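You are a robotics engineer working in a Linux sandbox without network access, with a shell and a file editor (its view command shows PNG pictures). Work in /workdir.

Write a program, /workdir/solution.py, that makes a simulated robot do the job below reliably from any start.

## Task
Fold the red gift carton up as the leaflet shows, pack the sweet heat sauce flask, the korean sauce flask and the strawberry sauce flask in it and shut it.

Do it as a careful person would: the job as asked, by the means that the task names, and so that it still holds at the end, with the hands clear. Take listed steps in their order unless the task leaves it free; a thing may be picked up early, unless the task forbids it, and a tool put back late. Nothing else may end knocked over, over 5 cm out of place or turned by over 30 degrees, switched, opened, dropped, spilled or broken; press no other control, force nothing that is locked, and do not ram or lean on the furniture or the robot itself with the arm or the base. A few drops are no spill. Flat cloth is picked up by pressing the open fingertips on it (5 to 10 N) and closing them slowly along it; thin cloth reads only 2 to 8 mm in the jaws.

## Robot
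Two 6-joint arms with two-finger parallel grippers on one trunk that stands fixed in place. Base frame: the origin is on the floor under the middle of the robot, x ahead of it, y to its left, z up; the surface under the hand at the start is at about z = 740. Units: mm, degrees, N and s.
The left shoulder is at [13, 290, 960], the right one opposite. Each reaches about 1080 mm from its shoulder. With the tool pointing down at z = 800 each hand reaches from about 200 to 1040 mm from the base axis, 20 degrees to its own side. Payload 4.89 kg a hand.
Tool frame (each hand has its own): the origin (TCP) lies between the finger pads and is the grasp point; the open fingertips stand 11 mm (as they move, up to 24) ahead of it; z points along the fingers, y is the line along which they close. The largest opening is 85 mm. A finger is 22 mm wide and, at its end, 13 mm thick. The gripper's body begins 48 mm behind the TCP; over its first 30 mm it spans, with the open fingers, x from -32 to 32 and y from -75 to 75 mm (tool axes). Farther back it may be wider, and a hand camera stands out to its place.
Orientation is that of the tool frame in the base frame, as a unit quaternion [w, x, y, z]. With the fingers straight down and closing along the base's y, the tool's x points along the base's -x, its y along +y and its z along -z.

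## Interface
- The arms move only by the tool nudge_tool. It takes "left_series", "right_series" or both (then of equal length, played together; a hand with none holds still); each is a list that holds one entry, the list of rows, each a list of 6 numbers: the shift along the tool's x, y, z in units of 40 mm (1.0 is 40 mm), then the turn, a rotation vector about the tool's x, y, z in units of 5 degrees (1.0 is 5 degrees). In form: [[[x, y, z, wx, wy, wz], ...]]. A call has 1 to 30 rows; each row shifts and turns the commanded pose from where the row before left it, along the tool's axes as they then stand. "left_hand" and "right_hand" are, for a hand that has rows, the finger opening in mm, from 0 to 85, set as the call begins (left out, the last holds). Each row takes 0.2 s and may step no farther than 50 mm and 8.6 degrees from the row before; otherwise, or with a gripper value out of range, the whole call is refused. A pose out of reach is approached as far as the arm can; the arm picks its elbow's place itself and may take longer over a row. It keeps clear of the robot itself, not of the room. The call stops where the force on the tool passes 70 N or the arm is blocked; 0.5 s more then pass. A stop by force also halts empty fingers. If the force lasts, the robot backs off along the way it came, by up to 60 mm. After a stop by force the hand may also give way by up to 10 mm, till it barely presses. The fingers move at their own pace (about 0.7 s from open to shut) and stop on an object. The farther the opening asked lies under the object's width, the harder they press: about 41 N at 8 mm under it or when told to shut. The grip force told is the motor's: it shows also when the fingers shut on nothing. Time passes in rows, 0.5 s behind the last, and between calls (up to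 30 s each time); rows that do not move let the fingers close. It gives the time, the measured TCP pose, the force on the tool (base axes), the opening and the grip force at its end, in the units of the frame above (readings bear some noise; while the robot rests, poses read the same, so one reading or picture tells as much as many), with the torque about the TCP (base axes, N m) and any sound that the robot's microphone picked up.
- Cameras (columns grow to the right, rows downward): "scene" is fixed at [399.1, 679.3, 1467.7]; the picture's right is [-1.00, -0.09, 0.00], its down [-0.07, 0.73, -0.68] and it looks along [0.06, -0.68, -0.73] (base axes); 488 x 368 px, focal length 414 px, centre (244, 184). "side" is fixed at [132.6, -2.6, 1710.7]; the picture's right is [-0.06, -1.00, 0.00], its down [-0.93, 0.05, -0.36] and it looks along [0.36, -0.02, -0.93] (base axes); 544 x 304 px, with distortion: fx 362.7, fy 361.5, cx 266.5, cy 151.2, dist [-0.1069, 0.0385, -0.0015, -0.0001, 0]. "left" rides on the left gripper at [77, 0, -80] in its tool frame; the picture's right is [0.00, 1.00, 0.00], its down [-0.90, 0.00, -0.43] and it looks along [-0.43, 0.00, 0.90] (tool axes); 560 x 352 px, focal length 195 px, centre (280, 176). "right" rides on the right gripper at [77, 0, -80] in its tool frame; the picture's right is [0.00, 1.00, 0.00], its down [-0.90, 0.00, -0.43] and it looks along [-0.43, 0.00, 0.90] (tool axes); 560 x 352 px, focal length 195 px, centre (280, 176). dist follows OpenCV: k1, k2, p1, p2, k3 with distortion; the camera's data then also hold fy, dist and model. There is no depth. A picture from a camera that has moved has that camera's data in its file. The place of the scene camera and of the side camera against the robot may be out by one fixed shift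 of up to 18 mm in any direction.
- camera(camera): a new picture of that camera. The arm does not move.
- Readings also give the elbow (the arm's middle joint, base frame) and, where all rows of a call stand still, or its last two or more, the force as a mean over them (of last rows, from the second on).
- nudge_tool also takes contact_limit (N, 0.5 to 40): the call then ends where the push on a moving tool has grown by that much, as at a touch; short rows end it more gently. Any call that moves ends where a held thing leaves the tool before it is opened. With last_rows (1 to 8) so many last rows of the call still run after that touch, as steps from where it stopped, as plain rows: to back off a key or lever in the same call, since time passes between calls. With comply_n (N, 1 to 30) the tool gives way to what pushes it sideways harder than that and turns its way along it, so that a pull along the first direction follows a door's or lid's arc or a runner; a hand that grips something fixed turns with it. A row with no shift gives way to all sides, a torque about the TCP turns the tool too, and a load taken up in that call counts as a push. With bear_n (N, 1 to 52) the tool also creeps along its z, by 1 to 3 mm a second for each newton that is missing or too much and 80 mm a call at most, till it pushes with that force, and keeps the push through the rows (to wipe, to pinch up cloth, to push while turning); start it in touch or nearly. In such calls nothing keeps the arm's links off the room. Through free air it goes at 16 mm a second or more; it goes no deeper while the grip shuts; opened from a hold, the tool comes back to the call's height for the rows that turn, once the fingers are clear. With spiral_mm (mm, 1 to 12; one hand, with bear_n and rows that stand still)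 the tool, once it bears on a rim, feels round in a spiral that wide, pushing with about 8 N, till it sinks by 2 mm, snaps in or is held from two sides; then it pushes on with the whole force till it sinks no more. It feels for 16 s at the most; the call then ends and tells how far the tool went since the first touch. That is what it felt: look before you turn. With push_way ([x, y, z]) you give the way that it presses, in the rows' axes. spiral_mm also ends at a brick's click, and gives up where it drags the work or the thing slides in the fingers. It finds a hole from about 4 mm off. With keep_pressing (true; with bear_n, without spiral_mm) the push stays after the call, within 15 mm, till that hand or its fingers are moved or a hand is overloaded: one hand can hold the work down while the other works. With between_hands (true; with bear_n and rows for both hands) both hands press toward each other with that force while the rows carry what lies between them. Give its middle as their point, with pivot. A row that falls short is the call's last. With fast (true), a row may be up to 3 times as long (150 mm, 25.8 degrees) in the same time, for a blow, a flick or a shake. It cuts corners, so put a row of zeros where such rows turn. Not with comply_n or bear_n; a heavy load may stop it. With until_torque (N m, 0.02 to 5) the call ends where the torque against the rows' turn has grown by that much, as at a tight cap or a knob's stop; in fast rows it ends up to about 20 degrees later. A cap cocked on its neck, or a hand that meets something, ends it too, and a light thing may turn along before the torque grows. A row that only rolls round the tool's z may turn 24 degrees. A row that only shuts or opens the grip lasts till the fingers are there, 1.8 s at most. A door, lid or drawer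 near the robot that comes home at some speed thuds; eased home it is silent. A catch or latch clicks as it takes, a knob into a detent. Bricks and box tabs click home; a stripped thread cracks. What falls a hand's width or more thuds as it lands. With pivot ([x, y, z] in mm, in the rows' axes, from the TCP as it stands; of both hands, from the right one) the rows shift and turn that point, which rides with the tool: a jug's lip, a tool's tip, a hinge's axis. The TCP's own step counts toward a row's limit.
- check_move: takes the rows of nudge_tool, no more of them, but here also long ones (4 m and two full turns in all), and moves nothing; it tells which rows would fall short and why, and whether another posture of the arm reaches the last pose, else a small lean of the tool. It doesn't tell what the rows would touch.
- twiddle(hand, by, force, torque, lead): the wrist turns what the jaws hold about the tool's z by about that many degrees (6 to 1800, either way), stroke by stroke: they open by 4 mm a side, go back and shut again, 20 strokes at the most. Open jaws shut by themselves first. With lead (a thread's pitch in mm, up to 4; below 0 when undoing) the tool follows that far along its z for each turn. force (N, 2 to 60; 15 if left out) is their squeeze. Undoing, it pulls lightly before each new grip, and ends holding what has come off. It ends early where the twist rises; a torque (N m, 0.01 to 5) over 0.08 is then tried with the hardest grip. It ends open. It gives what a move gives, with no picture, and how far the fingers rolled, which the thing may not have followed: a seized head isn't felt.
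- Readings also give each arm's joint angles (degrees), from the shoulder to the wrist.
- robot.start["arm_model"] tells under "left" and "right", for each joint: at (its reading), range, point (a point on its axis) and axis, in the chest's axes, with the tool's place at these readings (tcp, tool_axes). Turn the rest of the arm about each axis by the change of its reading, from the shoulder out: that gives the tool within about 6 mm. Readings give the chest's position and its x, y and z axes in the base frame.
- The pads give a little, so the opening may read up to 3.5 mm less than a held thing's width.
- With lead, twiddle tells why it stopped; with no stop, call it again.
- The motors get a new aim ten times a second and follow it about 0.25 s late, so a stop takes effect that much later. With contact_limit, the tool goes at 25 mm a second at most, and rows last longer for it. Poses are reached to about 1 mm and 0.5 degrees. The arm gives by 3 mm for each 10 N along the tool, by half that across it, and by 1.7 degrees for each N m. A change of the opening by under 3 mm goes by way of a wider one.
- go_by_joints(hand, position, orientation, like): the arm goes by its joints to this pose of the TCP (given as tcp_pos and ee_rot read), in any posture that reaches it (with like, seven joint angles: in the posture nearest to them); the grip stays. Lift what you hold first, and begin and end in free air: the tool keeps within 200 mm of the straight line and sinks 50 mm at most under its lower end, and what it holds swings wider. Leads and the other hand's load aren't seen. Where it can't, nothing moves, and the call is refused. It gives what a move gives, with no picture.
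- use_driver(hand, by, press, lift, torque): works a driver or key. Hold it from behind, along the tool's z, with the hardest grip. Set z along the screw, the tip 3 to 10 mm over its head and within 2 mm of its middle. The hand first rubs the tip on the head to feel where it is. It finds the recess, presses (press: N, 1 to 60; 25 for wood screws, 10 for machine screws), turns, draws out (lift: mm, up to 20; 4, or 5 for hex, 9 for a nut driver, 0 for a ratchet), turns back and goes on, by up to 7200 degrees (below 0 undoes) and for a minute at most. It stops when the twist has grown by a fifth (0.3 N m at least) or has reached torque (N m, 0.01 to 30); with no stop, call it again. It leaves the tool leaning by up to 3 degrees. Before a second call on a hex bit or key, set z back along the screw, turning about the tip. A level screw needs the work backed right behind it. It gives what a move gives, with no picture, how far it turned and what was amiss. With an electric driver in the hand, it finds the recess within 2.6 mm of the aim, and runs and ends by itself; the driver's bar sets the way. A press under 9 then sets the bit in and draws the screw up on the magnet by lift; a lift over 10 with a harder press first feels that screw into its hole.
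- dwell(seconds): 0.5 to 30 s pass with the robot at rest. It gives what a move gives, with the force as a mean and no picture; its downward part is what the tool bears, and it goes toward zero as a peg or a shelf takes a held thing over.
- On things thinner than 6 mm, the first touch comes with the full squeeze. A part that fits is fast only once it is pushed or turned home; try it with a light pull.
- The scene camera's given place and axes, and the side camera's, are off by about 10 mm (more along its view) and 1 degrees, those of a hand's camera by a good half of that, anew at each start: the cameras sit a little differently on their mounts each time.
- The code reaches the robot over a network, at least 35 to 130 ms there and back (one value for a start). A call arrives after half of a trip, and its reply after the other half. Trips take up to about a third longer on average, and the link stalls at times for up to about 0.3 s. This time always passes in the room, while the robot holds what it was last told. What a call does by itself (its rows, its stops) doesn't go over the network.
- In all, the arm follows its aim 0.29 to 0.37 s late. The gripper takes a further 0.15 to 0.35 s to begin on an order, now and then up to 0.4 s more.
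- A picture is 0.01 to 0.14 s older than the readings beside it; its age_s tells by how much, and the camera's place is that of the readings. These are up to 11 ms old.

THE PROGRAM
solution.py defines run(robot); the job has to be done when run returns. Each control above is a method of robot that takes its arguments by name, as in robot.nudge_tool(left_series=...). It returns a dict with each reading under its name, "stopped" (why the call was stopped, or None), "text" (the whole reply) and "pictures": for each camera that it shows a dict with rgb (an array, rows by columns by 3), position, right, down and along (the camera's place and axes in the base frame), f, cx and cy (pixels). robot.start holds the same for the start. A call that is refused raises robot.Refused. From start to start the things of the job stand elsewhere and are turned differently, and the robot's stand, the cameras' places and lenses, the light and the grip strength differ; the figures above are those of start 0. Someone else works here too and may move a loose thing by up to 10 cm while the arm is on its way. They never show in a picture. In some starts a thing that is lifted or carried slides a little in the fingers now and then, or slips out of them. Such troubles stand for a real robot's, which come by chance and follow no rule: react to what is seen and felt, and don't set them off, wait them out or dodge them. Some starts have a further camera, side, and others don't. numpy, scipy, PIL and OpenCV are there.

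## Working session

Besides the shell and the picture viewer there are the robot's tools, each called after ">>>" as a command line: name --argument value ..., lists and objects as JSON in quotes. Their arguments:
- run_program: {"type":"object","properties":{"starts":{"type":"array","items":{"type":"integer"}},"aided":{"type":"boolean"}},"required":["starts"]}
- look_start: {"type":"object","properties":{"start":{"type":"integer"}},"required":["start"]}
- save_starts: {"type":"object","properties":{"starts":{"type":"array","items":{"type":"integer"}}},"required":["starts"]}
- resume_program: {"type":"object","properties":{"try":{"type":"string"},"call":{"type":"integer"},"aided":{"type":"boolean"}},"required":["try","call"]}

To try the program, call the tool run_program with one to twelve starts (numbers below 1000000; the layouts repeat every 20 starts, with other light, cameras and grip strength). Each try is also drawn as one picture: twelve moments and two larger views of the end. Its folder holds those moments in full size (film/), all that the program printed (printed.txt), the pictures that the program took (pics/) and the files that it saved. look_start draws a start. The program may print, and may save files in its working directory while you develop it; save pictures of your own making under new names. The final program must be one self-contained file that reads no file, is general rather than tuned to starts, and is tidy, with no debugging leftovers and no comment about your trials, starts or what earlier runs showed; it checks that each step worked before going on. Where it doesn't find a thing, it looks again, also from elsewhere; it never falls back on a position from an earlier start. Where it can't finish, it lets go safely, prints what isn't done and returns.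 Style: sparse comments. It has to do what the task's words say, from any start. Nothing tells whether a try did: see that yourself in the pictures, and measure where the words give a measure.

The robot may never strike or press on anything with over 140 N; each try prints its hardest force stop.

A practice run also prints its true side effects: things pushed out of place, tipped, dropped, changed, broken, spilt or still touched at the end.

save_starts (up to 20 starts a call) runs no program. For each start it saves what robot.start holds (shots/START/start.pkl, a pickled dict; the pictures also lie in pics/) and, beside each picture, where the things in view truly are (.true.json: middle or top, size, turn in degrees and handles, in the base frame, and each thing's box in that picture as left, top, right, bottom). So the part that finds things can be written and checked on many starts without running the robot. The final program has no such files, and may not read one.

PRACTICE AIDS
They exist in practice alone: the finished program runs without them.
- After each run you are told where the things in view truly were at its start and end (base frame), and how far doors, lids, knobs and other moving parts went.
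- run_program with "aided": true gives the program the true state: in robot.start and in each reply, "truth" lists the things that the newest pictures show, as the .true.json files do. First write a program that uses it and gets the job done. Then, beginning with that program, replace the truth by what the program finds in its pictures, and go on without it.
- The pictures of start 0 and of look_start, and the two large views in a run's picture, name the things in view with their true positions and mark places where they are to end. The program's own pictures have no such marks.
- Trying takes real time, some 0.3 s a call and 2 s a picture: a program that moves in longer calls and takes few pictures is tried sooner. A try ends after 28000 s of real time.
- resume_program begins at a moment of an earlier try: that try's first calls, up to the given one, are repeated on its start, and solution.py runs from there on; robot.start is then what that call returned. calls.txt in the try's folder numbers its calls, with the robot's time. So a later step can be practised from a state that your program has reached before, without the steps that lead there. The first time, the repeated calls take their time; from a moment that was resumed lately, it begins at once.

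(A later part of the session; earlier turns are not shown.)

```bash
cd /workdir; cat hands.py; cat flask.py table.py
```

```text
def wall_way(deg):
    return vec(0, cos(deg), sin(deg))


class Hands(Arms):
    """Works in the carton's frame: origin under the middle of the floor, x to the right, y toward the lid."""

    def __init__(self, robot):
        super().__init__(robot)
        self.eyes = Eyes()
        self.index = self.eyes.shape.index
        self.q, self.doubt, self.drift = np.zeros((3, 3 + len(self.index)))
        self.table = self.views = None

    @property
    def O(self):
        return vec(*self.q[:2], TABLE)

    @property
    def C(self):
        return turn(EZ, self.q[2])

    def picture(self, s):
        return self.eyes.view(s, self.take(self.robot.camera(camera=HAND[s]))['pictures'][HAND[s]])

    def angle(self, name):
        return self.q[self.index[name]]

    def expect(self, angles, doubt=7, drift=2.5):
        for name, deg in angles.items():
            k = self.index[name]
            self.q[k], self.doubt[k], self.drift[k] = deg, doubt, drift

    def look(self, *others, shift=3):
        """Measures the carton; others are sets of angles that it may have instead. Returns how much of it matches."""
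        self.views = views = [self.picture(s) for s in HAND]
        doubt = np.hypot(self.doubt, np.r_[shift, shift, shift / 3, self.drift[3:] + 0.2])
        best = self.eyes.fit(views, self.q, doubt)
        if best.share < 0.65:
            moved = self.eyes.search(views, self.q, 112, range(-36, 37, 6), 8)
            best = max(best, self.eyes.fit(views, moved, np.maximum(doubt, np.r_[8, 8, 4, 0 * doubt[3:]])), key=lambda fit: fit.score)
        for angles in others:
            q, wide = np.r_[best.q[:3], self.q[3:]], doubt.copy()
            for name, deg in angles.items():
                q[self.index[name]], wide[self.index[name]] = deg, 10
            other = self.eyes.fit(views, q, wide)
            q[:] = best.q
            for name in angles:
                q[self.index[name]] = other.q[self.index[name]]
            if other.score > best.score + 5 and self.eyes.favour(views, best.q, q) > 40:
                best = other
        if best.share > 0.5:
            self.q, self.doubt = best.q, np.minimum(best.doubt, 8)
        return best.share

    def confirm(self, name, low, high, *instead):
        """Whether a crease is seen to stand within these bounds, rather than at one of the angles instead."""
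        return self.look(*({name: deg} for deg in instead)) > 0.5 and low <= self.angle(name) <= high

    def world(self, tip, M, gap):
        return self.O + self.C @ (tip - M[:, 2] * reach(gap)), self.C @ M

    def local(self, p):
        return self.C.T @ (p - self.O)

    def axes(self, s):
        return self.C.T @ self.pose(s)[1]

    def opening(self, s):
        return float(self.read(s, 'finger_gap'))

    def tip(self, s):
        p, M = self.pose(s)
        return self.local(p + M[:, 2] * reach(self.opening(s)))

    def felt(self, s):
        return self.C.T @ self.force(s)

    def go(self, s, way, gap=None, **options):
        """Takes the middle of the fingertips along way, a list of (place, tool axes)."""
        g = self.opening(s) if gap is None else gap
        if 'push_way' in options:
            options['push_way'] = [float(v) for v in self.axes(s).T @ unit(options['push_way'])]
        return self.play({s: [self.world(p, M, g) for p, M in way]}, None if gap is None else {s: gap}, **options)

    def shift(self, s, d, **options):
        return self.go(s, [(self.tip(s) + d, self.axes(s))], **options)

    def grip(self, s, gap, rows=3):
        self.play({s: []}, {s: gap}, still=rows)
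        return self.opening(s)

    def on_card(self, s):
        return 1.5 < self.opening(s) < 6

    def route(self, s, tip, M, gap, height):
        """TCP poses up to height, over to the place and down to it; the wrist rolls by way of its middle."""
        def parts(A):
            lean = Rot.align_vectors([A[:, 2]], [-EZ])[0]
            x = lean.inv().apply(A[:, 0])
            least = 50 if s == R else -10
            return np.r_[lean.as_rotvec(), (np.degrees(np.arctan2(x[1], x[0])) - least) % 360 + least]

        (p0, M0), (p1, M1) = self.pose(s), self.world(tip, M, gap)
        a, b = (np.r_[p[:2], max(p[2], TABLE + height + 20)] for p in (p0, p1))
        u, v = parts(M0), parts(M1)
        n = max(np.linalg.norm(b - a) / 44, np.hypot(v[3] - u[3], np.degrees(np.linalg.norm(v[:3] - u[:3]))) / 7, 1)
        way = [(a, M0)] if a[2] > p0[2] + 1 else []
        for t in steps(0, 1, 1 / n):
            w = u + (v - u) * t
            way.append((a + (b - a) * t, Rot.from_rotvec(w[:3]).as_matrix() @ tool(vec(cos(w[3]), sin(w[3]), 0))))
        return way + ([(p1, M1)] if b[2] > p1[2] + 1 else [])

    def travel(self, places, height=110, late=None):
        """Takes each hand of places, {hand: (tips, axes, opening)}, there through free air."""
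        for s in set(self.pressing) & set(places):
            self.lift(s)
        ways = {s: self.route(s, *place, height) for s, place in places.items()}
        if late:
            ways[late] = [self.pose(late)] * 5 + ways[late]
        if self.play(ways, {s: place[2] for s, place in places.items()}, step=46, astep=8)['stopped']:
            raise Failed('a hand met something on its way')

    def approach(self, places, height=110, late=None, restore=None):
        """Travels and looks. Where the carton has been moved meanwhile, calls restore and follows it."""
        for _ in range(3):
            self.travel(places, height, late)
            before = self.q[:3].copy()
            self.look()
            if Table.apart(before, self.q[:3]) < 14:
                return
            if restore:
                restore()

    def hold_down(self, s, force=40, level=3):
        tip, M = self.tip(s), self.axes(s)
        tip[2] = level + 1 + 11 * abs(M[2, 0])
        self.go(s, [(tip, M)])
        self.press(s, force)

    def press(self, s, force):
        """Leaves the hand bearing down by the arm's own give."""
        for _ in range(5):
            lack = force - self.felt(s)[2]
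            if abs(lack) < 0.15 * force:
                self.pressing[s] = force
                return
            p, M = self.pose(s)
            self.play({s: [(p - M @ (M[2] * lack * GIVE), M)]}, step=4, still=2, loaded=True)
        raise Failed('a hand cannot hold the carton down')

    def keep_hold(self, moving):
        for s in set(self.pressing) - set(moving):
            if self.felt(s)[2] < self.pressing[s] / 2:
                self.press(s, self.pressing.pop(s))

    def lift(self, s):
        rise = 14 + 0.3 * self.pressing.pop(s, 0)
        self.go(s, [(self.tip(s) + EZ * rise, self.axes(s))], self.gap[s] and self.gap[s] + 5, loaded=True)

    @staticmethod
    def behind(hinge, u, n, length, r, M, half=13):
        """The middle of a fingertip that bears, r from its hinge, on a panel that runs along u and faces n."""
        corners = np.array([M @ vec(x, y, 0) for x in (-11, 11) for y in (-half, half)])
        depth = corners @ n
        w = np.exp((depth.min() - depth) / 2)
        corner = w @ corners / w.sum()
        up = -M[:, 2]
        clear = max(0, -(length - r) * (up @ n) / (up @ u)) if up @ u > 0.3 else 0
        return hinge + u * (r - corner @ u) + n * (1.5 + clear - depth.min())

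    def raise_edge(self, s, edge, out, lengths, M):
        """Presses the fingers' side on a flat panel's cut end and swings it up by friction."""
        def way(deg):
            return out * cos(deg) + EZ * sin(deg)

        push = 13
        start = edge + out * 17
        parts = (0, 0.6, 1.3, 2, 3, 4, 5.5, 7, 9, 11, 13, 15, 17, 20), np.arange(20, 45, 3), np.arange(44, 60, 3)
        for _ in range(3):
            self.go(s, [(start + EZ * 4, M)])
            for _ in range(3):
                if self.tip(s)[2] > 2:
                    self.go(s, [(start - EZ * 6, M)], contact_limit=3, step=1.5)
            for _ in range(5):
                self.go(s, [], still=4, bear_n=push, push_way=-out)
                if self.felt(s) @ out > 4:
                    break
            for part, length in zip(parts, lengths):
                p, A = self.tip(s) - length * way(part[0]), self.axes(s)
                along = way((part[0] + part[-1]) / 2)
                self.go(s, [(p + length * way(t), A) for t in part[1:]], wait=3 * (part[0] == 0), bear_n=push, push_way=-along)
                slipped = part[0] == 0 and self.felt(s) @ along < 4
                if slipped:
                    break
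            self.go(s, [(self.tip(s) + out * 6 + EZ * 4, M), (start + out * 8 + EZ * self.tip(s)[2], M)])
            if not slipped:
                return
            self.look()
        raise Failed('an edge does not come up')


FLASKS = 'sweet heat', 'korean', 'strawberry'


def find_flask(view, name, middle, far, top=21):
    """The middle and the yaw of the named flask within far of middle, by the print and the colours of its label."""
    middle = vec(*middle[:2], TABLE + top)
    white = np.sqrt(np.maximum(view.rgb[..., 1] - np.maximum(view.rgb[..., 0] - view.rgb[..., 1], 0), 25))
    white = cv2.GaussianBlur(white, (0, 0), view.f / max(80, view.pixels(middle)[1][2]))
    layers = np.dstack([white, view.tint + np.float32((0.17, 0.2)), np.ones_like(white)])

    def grid(more, pitch):
        return np.meshgrid(*(pitch * np.arange(-((d + more) // pitch), (d + more) // pitch + 1) for d in (35, 20)))

    def mean(layer, part):
        return cv2.matchTemplate(layer, part / part.sum(), cv2.TM_CCORR)

    def match(middle, far, yaw, pitch):
        def band(y0, width, length):
            return np.float32(np.clip((width - abs(y - y0)) / pitch + 0.5, 0, 1) * np.clip((length - abs(x)) / pitch + 0.5, 0, 1))

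        x, y = grid(0, pitch)
        word = band(2, 5, 17 if name == 'korean' else 25)
        look = band(-4.5, 14.5, 29.5) - 0.55 * word - 0.15 * band(-10, 2, 22) + 0.35 * band(16, 2.5, 17)
        plain, head = band(-11, 6, 27), band(16, 4, 29)
        x, y = grid(far, pitch)
        places = middle + np.stack([x, y, 0 * x], -1) @ turn(EZ, yaw).T
        uv, c = view.pixels(places)
        uv[c[..., 2] < 10] = -9
        white, u, v, seen = cv2.split(sample(layers, uv))
        red, yellow = mean(u, head), mean(v, head)
        kinds = (red > 0.4) & (abs(yellow / red.clip(0.4)) < 0.25), (abs(red) < 0.2) & (yellow < 0.05), (red > 0.2) & (yellow < -0.25 * red)
        score = cv2.matchTemplate(white, cv2.GaussianBlur(look, (0, 0), 1.8 / pitch), cv2.TM_CCOEFF_NORMED)
        score *= kinds[FLASKS.index(name)] & (mean(white, plain) > mean(white, head) + 2.5) & (mean(seen, plain + head) > 0.95)
        i, j = np.unravel_index(score.argmax(), score.shape)
        return score[i, j], yaw, places[i + len(look) // 2, j + len(look.T) // 2]

    rough = sorted(match(middle, far + 10, yaw, 2.5) for yaw in range(0, 360, 10))[-5:]
    fine = [match(place, 6, yaw + d, 1) for _, yaw, place in rough for d in np.arange(-6, 7, 1.5)]
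    score, yaw, label = max(fine, key=lambda found: found[0])
    return (label + turn(EZ, yaw) @ (10, 2, 0), yaw) if score > 0.77 else None


class Table:
    """The free top of the table, as seen while the blank lay flat, and the places on it where the arms can work."""
    CELL, CORNER = 5, vec(100, -700)

    def __init__(self, views, shape, q):
        x, y = self.CORNER[:, None, None] + self.CELL * np.mgrid[:220, :340]
        cells = np.stack([x, y, np.full(x.shape, TABLE)], -1)
        free = np.any([morph(view.lookup(view.wood, cells), cv2.MORPH_OPEN, 4) for view in views], 0).astype(np.uint8)
        points = self.cell(shape.inside(q, -8)[:, :2])[:, ::-1].astype(np.int32).copy()
        for k in range(len(shape.parents)):
            cv2.fillConvexPoly(free, cv2.convexHull(points[shape.panel[shape.straight] == k]), 1)
        free = morph(morph(free, cv2.MORPH_CLOSE, 3), cv2.MORPH_OPEN, 5)
        parts = cv2.connectedComponents(free.astype(np.uint8), connectivity=4)[1]
        free = parts == parts[tuple(self.cell(q[:2]))]
        strip = np.where(free, x, np.nan)[:, (y[0] > 150) & (y[0] < 450) & free.any(0)]
        self.front, self.back = np.median(np.nanmin(strip, 0)), np.median(np.nanmax(strip, 0))
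        free &= x <= self.back
        self.things = self.distance(free | (x < self.front + 30))
        self.tall = self.distance(free | (x < self.back - 255))
        self.outline = cv2.convexHull(np.float32(shape.rim[:, :2]))[:, 0]
        self.outline = np.r_[self.outline, shape.rim[::8, :2]]

    def cell(self, points):
        return np.clip(np.round((points - self.CORNER) / self.CELL).astype(int), 0, (219, 339))

    def distance(self, free):
        outside, inside = (cv2.distanceTransform(m.astype(np.uint8), cv2.DIST_L2, 5) for m in (free, ~free))
        return (outside - inside) * self.CELL

    def room(self, field, points, poses):
        """How far points of the carton's frame keep from the things of field, for each pose."""
        x, y, yaw = np.moveaxis(poses, -1, 0)[..., None]
        u, v = np.transpose(points)
        cells = self.cell(np.stack([x + u * cos(yaw) - v * sin(yaw), y + u * sin(yaw) + v * cos(yaw)], -1))
        return field[cells[..., 0], cells[..., 1]].min(-1)

    def cramp(self, poses, flat):
        """By how much a pose misses what raising the back wall (flat) or the other walls needs, in mm."""
        x, y, yaw = np.moveaxis(poses, -1, 0)
        if flat:
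            body = np.r_[self.outline, [(80, 310)]]
            limits = [x + np.interp(yaw, (-90, -75, -60, -45), (424, 412, 376, 318)) - self.back, x - 560, 400 - x, y - 380,
                      y - 230 - 1.3 * (x - 400) - 3.5 * (yaw + 90), 4 * (-92 - yaw), 4 * (yaw + 55), self.front + 140 - x]
        else:
            body = np.r_[self.outline[self.outline[:, 1] < 53], [(255, 15), (255, -15), (-255, 0)]]
            arm = (325, 45), (275, 70), (225, 88), (175, 120), (125, 120), (75, 120)
            limits = [x + 335 - self.back, 490 - x, x - 590, y + 0.75 * (x - 515) + 2 * (yaw + 84) - 375, y - 330 - 5.5 * (yaw + 92),
                      4 * (-94 - yaw), 4 * (yaw + 78), self.front + 152 - x, 170 - y, -self.room(self.tall, arm, poses)]
        return np.max(limits + [10 - self.room(self.things, body, poses)], 0)

    def goal(self, flat, near):
        poses = np.mgrid[400:591:8, 170:381:8, -92:-55:2.0].reshape(3, -1).T
        return poses[np.argmin(np.maximum(self.cramp(poses, flat), -22) + 0.03 * self.apart(poses, near))]

    @staticmethod
    def apart(a, b):
        return np.linalg.norm((a - b) * (1, 1, 4), axis=-1)

    def way(self, start, goal):
        """The pose to slide the flat blank to next: the goal, or one from which the goal has a free way."""
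        def rub(a, b):
            poses = a + (b - a) * np.linspace(0.1, 1, 10)[:, None, None]
            return np.maximum(enough - self.room(self.things, self.outline, poses), self.front + 130 - poses[..., 0]).max(0).clip(0)

        enough = min(14, self.room(self.things, self.outline, np.array([start, goal])).min() - 3)
        stops = np.mgrid[380:701:20, 170:431:20, 0:0.8:0.25].reshape(3, -1).T
        stops[:, 2] = start[2] + (goal[2] - start[2]) * stops[:, 2]
        stops = stops[self.apart(stops, start) > 30]
        cost = np.maximum(rub(start, stops), rub(stops, goal)) + 0.02 * (self.apart(start, stops) + self.apart(stops, goal))
        return goal if rub(start, goal[None])[0] + 0.02 * self.apart(start, goal) < cost.min() + 4 else stops[cost.argmin()]
```

```bash
cd /workdir; cat job.py
```

```text
class Walls(Hands):
    """Folds the blank into an open box."""

    def survey(self):
        views = []
        for x, z, roll in ((560, 1020, 0), (470, 1050, -25), (400, 1000, 20), (640, 1080, 25), (450, 1100, 0)):
            ways = {s: [(vec(x, 110 - s * 215, z), turn(EZ, s * roll) @ tool(-EX))] for s in HAND}
            self.play(ways, {s: 85 for s in HAND})
            views += [self.picture(s) for s in HAND]
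            if len(views) > 4:
                q = self.eyes.search(views[2:], np.r_[500, 200, self.q[2:]], 280, range(-230, 130, 8), 14)
                self.eyes.mounts[:] = 0
                fit = self.eyes.fit(views, q, np.r_[20, 20, 6, self.q[3:] + 0.01], calibrate=True)
                if fit.share > 0.75 and fit.score > 200:
                    self.q = fit.q
                    self.table = Table(self.eyes.learn_wood(views, fit.q), self.eyes.shape, fit.q)
                    return
        raise Failed('the flat carton is not to be seen')

    def calibrate(self):
        views = []
        for k in range(3):
            self.approach({s: (vec(s * 150, 15 * k, 130), tool((-EY, s * EX, s * EX + EY)[k]), 85) for s in HAND}, 100)
            views += self.views
        self.q = self.eyes.fit(views, self.q, np.r_[10, 10, 3, 0 * self.q[3:] + 0.01], calibrate=True).q

    def drag(self, goal, flat):
        """Slides the blank by pressing on it with both hands, at spots that suit both arms."""
        start = self.q[:3].copy()
        goal = start + (goal - start) * min(1, 54 / max(1, abs(goal[2] - start[2])))
        end = goal + (goal - start) * min(0.12, 12 / Table.apart(goal, start))

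        def frame(t):
            x, y, yaw = start + (end - start) * t
            return vec(x, y, TABLE), turn(EZ, yaw)

        def strain(pair):
            worst = 0
            for origin, C in map(frame, (0, 0.5, 1)):
                at = {s: origin + C @ p for s, p in pair.items()}
                far = [np.hypot(at[s][0] - 60, at[s][1] + 420 * s) for s in HAND]
                edge = self.table.front + 25 - min(at[s][0] for s in HAND)
                worst = max(worst, 400 - min(far), max(far) - 840, 220 - at[L][1] + at[R][1], edge)
            return worst

        spots = [vec(s * u, v, 0) for u, v in ((138, 0), (100, -85), (100, 85), (50, 170), (0, -90), (0, 0)) for s in HAND]
        spots = min(({L: p, R: q} for p in spots for q in spots), key=strain) if flat else {s: s * EX * 138 for s in HAND}
        M = frame(0.5)[1].T @ tool(-EX)
        self.travel({s: (spots[s] + EZ * 30, M, 0) for s in HAND})
        self.look()
        if Table.apart(start, self.q[:3]) > 20:
            return
        self.play({s: [self.world(spots[s] + EZ * 4.5, M, 0)] for s in HAND})
        self.play({s: [] for s in HAND}, still=5, bear_n=15)
        held = {s: self.local(self.pose(s)[0]) for s in HAND}
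        far = max(np.linalg.norm(frame(1)[0] + frame(1)[1] @ held[s] - self.pose(s)[0]) for s in HAND)
        way = [frame(t) for t in steps(0, 1, 5 / far)]
        self.play({s: [(origin + C @ held[s], C @ self.axes(s)) for origin, C in way] for s in HAND}, loaded=True)
        self.play({s: [(self.pose(s)[0] + EZ * h, self.pose(s)[1]) for h in (8, 90)] for s in HAND}, loaded=True)
        self.q[:3] = goal
        self.look(shift=12)

    def bring(self, flat):
        """Slides the blank to where there is room to raise the back wall (flat) or the other walls."""
        table = self.table
        goal = table.goal(False, vec(515, 250, -86))
        if flat:
            goal = table.goal(True, goal)
        for tries in range(8):
            if table.cramp(self.q[:3], flat) < max(-4, table.cramp(goal, flat) + 6) + 2 * tries:
                return
            self.drag(table.way(self.q[:3], goal) if flat else goal, flat)
        raise Failed('the carton does not slide to a free place')

    @staticmethod
    def over(s, x, gap, lean, y=0):
        return vec(s * x, y, 20), tool(s * EX, s * EX * tan(lean)), gap

    def hold_side(self, s, height=130):
        tip, M, gap = self.over(s, 141, 64, 30)
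        self.travel({s: (tip, M, min(gap, self.gap[s]))}, height)
        if self.gap[s] < gap:
            self.go(s, [(tip, M)], gap, still=2)
        self.hold_down(s)

    def pinch_flap(self):
        for _ in range(3):
            if self.angle('flap') < 15:
                M = tool(-EY, -EY * tan(1))
                self.approach({R: self.over(R, 10, 0, 25, 10), L: (vec(0, 304, 15), M, 0)}, restore=partial(self.bring, True))
                self.hold_down(R, 42)
                self.raise_edge(L, vec(0, 287, 0), EY, (64.5, 62, 62), M)
                self.expect({'flap': 28})
            M = tool(-EX, EY * tan(20))
            self.travel({L: (vec(0, 261.5, 19) - M[:, 2] * 35, M, 50), R: self.over(R, 141, 0, 30)}, 60)
            self.hold_side(R, 10)
            if self.confirm('flap', 15, 60, 0):
                self.go(L, [(vec(0, 261.5, 19), M), (vec(0, 235.2, 37.2), M)], step=12)
                self.grip(L, 0)
                if self.on_card(L):
                    return
                self.go(L, [(self.tip(L) - M[:, 2] * 40, M)], 50, wait=3)
        raise Failed('the tuck flap cannot be gripped')

    def back_wall(self):
        """Raises the back wall by the lid, whose own crease is bent backward so that it stays out of the way."""
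        root = vec(0, 51.5, 1.5)

        def axes(deg):
            return tool(-EX, EY * tan(90 - deg))

        def taut(chain, flap, r):
            return root + 170.7 * wall_way(chain) + r * wall_way(flap), axes(flap)

        def at(wall, lid, d=92):
            return root + 71 * wall_way(wall) + d * wall_way(lid), axes(lid)

        self.bring(True)
        self.calibrate()
        self.bring(True)
        self.pinch_flap()
        r = np.linalg.norm(self.tip(L)[1:] - (222.2, 1.5))
        self.go(L, sweep(taut, 6, (2, 70, r - 4), (50, 70, r), (112, 112, r), (130, 114, r)))
        self.go(L, sweep(taut, 6, (130, 114, r), (112, 112, r), (64, 83, r)))
        self.go(L, [taut(64, 83, -5)], 26, wait=3, step=12)
        self.go(L, [at(63, 66)], 0, still=3)
        if not self.on_card(L):
            raise Failed('the lid has left the fingers')
        self.go(L, sweep(at, 6, (63, 66), (59, 56), (63, 45), (72, 45), (90, 50), (125, 70), (153, 84)))
        if self.felt(L)[2] < 9:
            raise Failed('the lid folds instead of the back wall')
        self.go(L, [], still=16, bear_n=52)
        self.go(L, sweep(at, 6, (160, 84), (135, 66), (85, 50)))
        p, M = at(85, 56, 182)
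        self.go(L, [at(85, 50, 110), (p, M), (p - EX * 100, M)], 40, wait=2, step=30)
        self.expect({'back': 85, 'lid': -40, 'flap': 2, 'left back ear': -39, 'right back ear': -39})
        if not self.confirm('back', 68, 105, 60):
            raise Failed('the back wall does not stand')

    def front_wall(self):
        def at(deg):
            A = tool(-EY, vec(0.2, -np.interp(deg, (60, 120, 170), (0.2, 0.12, 0.1)), 0))
            p = self.behind(vec(-28, -51.5, 1.5), vec(0, -cos(deg), sin(deg)), vec(0, -sin(deg), -cos(deg)), 71, 56, A)
            return p + A[:, 2] * min(0, p[2] - 10), A

        def on_edge(deg):
            return vec(-34, -51.5 - 71 * cos(deg), 5.5 + 71 * sin(deg)), tool(-EY, EX * 0.2)

        self.bring(False)
        for _ in range(3):
            if self.angle('front') < 15:
                M = tool(-EY, EY * tan(1))
                self.approach({L: self.over(L, 42, 44, 40, -2)}, restore=partial(self.bring, False))
                self.approach({R: (vec(-30, -139.5, 15), M, 0)}, 90)
                self.hold_down(L, 42)
                self.raise_edge(R, vec(-30, -122.5, 0), -EY, (71, 69, 69), M)
                self.expect({'front': 30})
                self.hold_side(L, 10)
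            if self.confirm('front', 15, 110, 0):
                first = self.angle('front') - 8
                p, A = at(first)
                self.go(R, [(p - EY * 20 + EZ * 30, A), (p - EY * 20, A)] + [at(t) for t in steps(first, 126, 8)])
                self.go(R, [on_edge(t) for t in (133, 138, 143, 148, 153)], step=8)
                self.go(R, [], still=16, bear_n=45, push_way=-EZ)
                self.go(R, [on_edge(t) for t in (150, 143, 138, 133)], step=8)
                self.go(R, [at(t) for t in steps(126, 78, 7)])
                self.shift(R, -EY * 15)
                self.expect({'front': 92, 'left front ear': -40, 'right front ear': -40})
                if self.confirm('front', 78, 110, 65, 35):
                    return
        raise Failed('the front wall does not stand')

    @staticmethod
    def fork(s, f, deg, lean=8, r=33, off=0, out=0, slant=0):
        """Fingertips astride the ear of side s on the back (f = 1) or front (f = -1) wall, which leans outward."""
        up, inward = vec(0, f * sin(lean), cos(lean)), vec(0, -f * cos(lean), sin(lean))
        u, v = (s * EX * cos(a) + inward * sin(a) for a in (deg, max(deg, -15)))
        z = -up * cos(slant) - v * sin(slant)
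        x = f * (v * cos(slant) - up * sin(slant))
        h = 43 - 7 * min(slant / 30, 1)
        return vec(80 * s, 51.5 * f, 1.5) + u * r + up * h - inward * off - z * out, np.c_[x, np.cross(z, x), z]

    def ear(self, s, f):
        """Swings an ear in between the loosely shut fingers, and far beyond its place, since it springs back."""
        def at(deg, **more):
            slant = np.interp(deg, (10, 80), (46, 0)) if f > 0 else 0
            r = np.interp(deg, (10, 80, 105, 135), (28, 32, 32, 41))
            p, M = self.fork(s, f, deg, np.interp(deg, (100, 150), (8, 4)), r, slant=slant, **more)
            return p, turn(EX, np.interp(deg, (90, 135), (0, 16)) * (f > 0)) @ M

        name = HAND[s] + (' back ear' if f > 0 else ' front ear')
        for _ in range(3):
            first = self.angle(name)
            if first > 10:
                self.approach({s: (*at(first, out=45), 34)}, 150)
                self.go(s, [at(first)], step=20)
            elif f > 0:
                first = 0
                self.approach({s: (*at(0, off=18, out=55), 56)}, 150)
                self.go(s, [at(0, off=18)], step=20)
                self.go(s, [at(0, off=2)], 30, step=8)
            else:
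                first = -15
                self.approach({s: (*at(-36, out=40), 50)}, 85)
                self.go(s, [at(-36), at(-15)], step=20)
            self.go(s, [at(first)], 6, still=2)
            self.go(s, [at(t) for t in steps(first, 154, 7)])
            self.go(s, [at(t) for t in steps(154, 86, 7)] + [at(86, out=20), at(86, out=42)], 10)
            self.expect({name: 78})
            if self.confirm(name, 60, 110, 45, 10, -35):
                return
        raise Failed('the %s does not stay in' % name)

    def ears(self):
        self.travel({R: self.over(R, 141, 64, 30)})
        for s in (L, R):
            self.hold_side(-s, 10 if s == L else 130)
            self.ear(s, 1)
            self.ear(s, -1)

    def under(self, s, gap, root, bend, lean):
        """Where the outer finger bears on the inner wall, with the outer wall and the fold above it at these angles."""
        def u(deg):
            return s * EX * cos(deg) + EZ * sin(deg)

        A = tool(-EY, s * EX * tan(lean))
        hinge = s * EX * 83.3 + EZ * 1.5 + 70.8 * u(root) + 7 * u(root + bend / 4)
        p = self.behind(hinge, u(root + bend), u(root + bend - 90), 68, 45, A, 6.5 if gap else 13)
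        return p + (u(-lean) * (gap / 2 + 6.5) if gap else 0), A

    def swing(self, s, gap, *stations):
        self.go(s, sweep(partial(self.under, s, gap), 7, *stations), step=18)

    @staticmethod
    def floor(s):
        return vec(s * 30, 0, 20), tool(-EY, s * EX * 0.25), 0

    def outer_wall(self, s):
        out = s * EX
        outer, top, inner = (HAND[s] + part for part in (' outer', ' top', ' inner'))
        for _ in range(3):
            if self.angle(inner) < 15:
                M = tool(out, -out * tan(1))
                self.approach({-s: self.floor(-s), s: (out * 246.5 + EZ * 15, M, 28)}, 100 if s == L else 150, -s)
                self.hold_down(-s, 42)
                self.raise_edge(s, out * 229.5, out, (75, 67, 66), M)
                self.expect({inner: 27})
            root = max(0, self.angle(outer) - 3)
            p, A = self.under(s, 0, root, 22, 35)
            p[2] = max(p[2], 11)
            self.travel({s: (p + out * 25, A, 0)}, 60)
            if self.confirm(inner, 15, 70, 0):
                self.go(s, [(p, A)], step=15)
                self.swing(s, 0, (root, 22, 35), (root + 14, 48, 35), (44, 58, 22), (86, 60, 26), (44, 30, 22))
                self.shift(s, out * 25 + EZ * 10)
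                self.expect({outer: 36, inner: 27})
                self.expect({top: 2}, 1, 0.5)
                if self.confirm(outer, 24, 60, 15, 0):
                    return
        raise Failed('the %s wall does not come up' % outer)

    def outer_walls(self):
        for s in (L, R):
            self.outer_wall(s)

    def roll(self, s):
        """Stands the outer wall up and rolls the inner one over the ears, until it lies in the fingers' fork."""
        def rest():
            return self.angle(side + ' outer') + 4, self.angle(side + ' top') + self.angle(side + ' inner') - 3, 22

        out, side = s * EX, HAND[s]
        p, A = self.under(s, 66, *rest())
        self.approach({s: (p + out * 24, A, 24)}, 150)
        p, A = self.under(s, 66, *rest())
        self.go(s, [(p + out * 24, A)], 66, still=1)
        self.go(s, [(p, A)], step=18)
        self.swing(s, 66, rest(), (55, 56, 22), (86, 68, 26), (90, 92, 20))
        self.go(s, [(out * 63 + EZ * 60, tool(-EY, out * tan(16)))], 48, step=6)
        self.expect({side + ' outer': 89, side + ' top': 11, side + ' inner': 95, side + ' back ear': 90, side + ' front ear': 90}, 3)

    def seat(self, f):
        """Stands the back or front wall upright by its left ear, so that its ears lie low under the side's fold."""
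        name, hinge, back = 'back' if f > 0 else 'front', vec(0, 51.5 * f, 1.5), turn(EX, -7.5 if f > 0 else 5)
        for least in (81, 80, 78):
            self.approach({L: (*self.fork(L, f, 80, 12, 30, out=42), 30)}, 85)
            self.go(L, [self.fork(L, f, 80, 12, 30)], step=20)
            self.go(L, [self.fork(L, f, 88, 12, 30)], 0, still=3)
            lean = 12
            for limit in (6, 8, 11):
                if lean > 0:
                    self.go(L, [self.fork(L, f, 88, t, 30) for t in steps(lean, -14, 1.6)], contact_limit=limit)
                    lean = np.degrees(np.arcsin(-f * self.axes(L)[1, 2]))
            self.go(L, [(hinge + back @ (self.tip(L) - hinge), back @ self.axes(L))], astep=2)
            self.go(L, [(self.tip(L) + EZ * h, self.axes(L)) for h in (3, 45)], 26, wait=3, step=22)
            self.expect({name: 85}, 5)
            if self.confirm(name, least, 100):
                return
        raise Failed('the %s wall does not stay upright' % name)

    def tuck(self, s):
        out, M = s * EX, tool(-EY)
        self.clicks = 0
        self.go(s, [(out * 62 + EZ * 36, M)], step=6)
        for gap in (36, 24, 16):
            self.go(s, [(out * (87 - gap / 2) + EZ * 34, M)], gap, still=1)
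        self.go(s, [self.astride(s)], step=6)

    @staticmethod
    def astride(s):
        return vec(s * 79.5, 22, 24), tool(-EY, -EY * tan(25))

    def bear(self, s, gap, force):
        for _ in range(3):
            self.go(s, [], gap, still=6, bear_n=force, keep_pressing=True, push_way=-EZ)
            if self.felt(s)[2] > 0.7 * force or self.clicks:
                break

    def latch(self, s):
        """Bears on the fold with the palm while the fingers squeeze the tab over its slot and then let it sink."""
        side = HAND[s]
        for k in range(6):
            if k and not self.clicks:
                self.go(s, [self.astride(s)], 20, wait=2, step=6)
                self.go(s, [self.astride(s)], 2, still=3)
            for gap, force in ((2, 12), (2, 40), (9, 48), (13, 48)) if k % 2 else ((17, 20), (10, 46), (2, 12), (2, 36), (13, 48)):
                if not self.clicks:
                    self.bear(s, gap, force)
        if not self.clicks:
            raise Failed('the %s tab does not click home' % side)
        self.expect({side + ' outer': 90, side + ' top': 93, side + ' inner': 86, side + ' back ear': 89, side + ' front ear': 89}, 0.5, 0)

    def unpress(self, s):
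        self.go(s, [(self.tip(s) + EZ * 6, self.axes(s))], 36, wait=3, still=1)
        self.go(s, [(s * EX * 76 + EZ * 100 - EY * 12, self.axes(s))], step=20)
        self.travel({s: self.park(s)}, 150)

    def park(self, s):
        return vec(s * 235, -20, 170), tool(-EY), self.gap[s]

    def slide(self, goal):
        """Slides the box along the table by the wall that the right hand holds."""
        tip, M = self.tip(R) + EZ * 2, self.axes(R)
        self.go(R, [(tip, M)], still=1)
        self.q[:3] = goal
        self.go(R, [(tip, M)], step=12, astep=2)

    def inner_walls(self):
        self.roll(R)
        self.seat(1)
        self.seat(-1)
        self.travel({L: self.floor(L)}, 85)
        self.hold_down(L)
        self.tuck(R)
        self.latch(R)
        self.bear(R, 0, 35)
        self.roll(L)
        self.tuck(L)
        self.latch(L)
        self.unpress(L)
        self.look()
        self.slide(vec(525, 235, -88))
        self.unpress(R)
        self.look(*({side + ' outer': 55, side + ' top': 30, side + ' inner': 70} for side in HAND.values()), shift=6)
        if min(self.angle(side + ' outer') for side in HAND.values()) < 80:
            raise Failed('a side wall has sprung open')
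```

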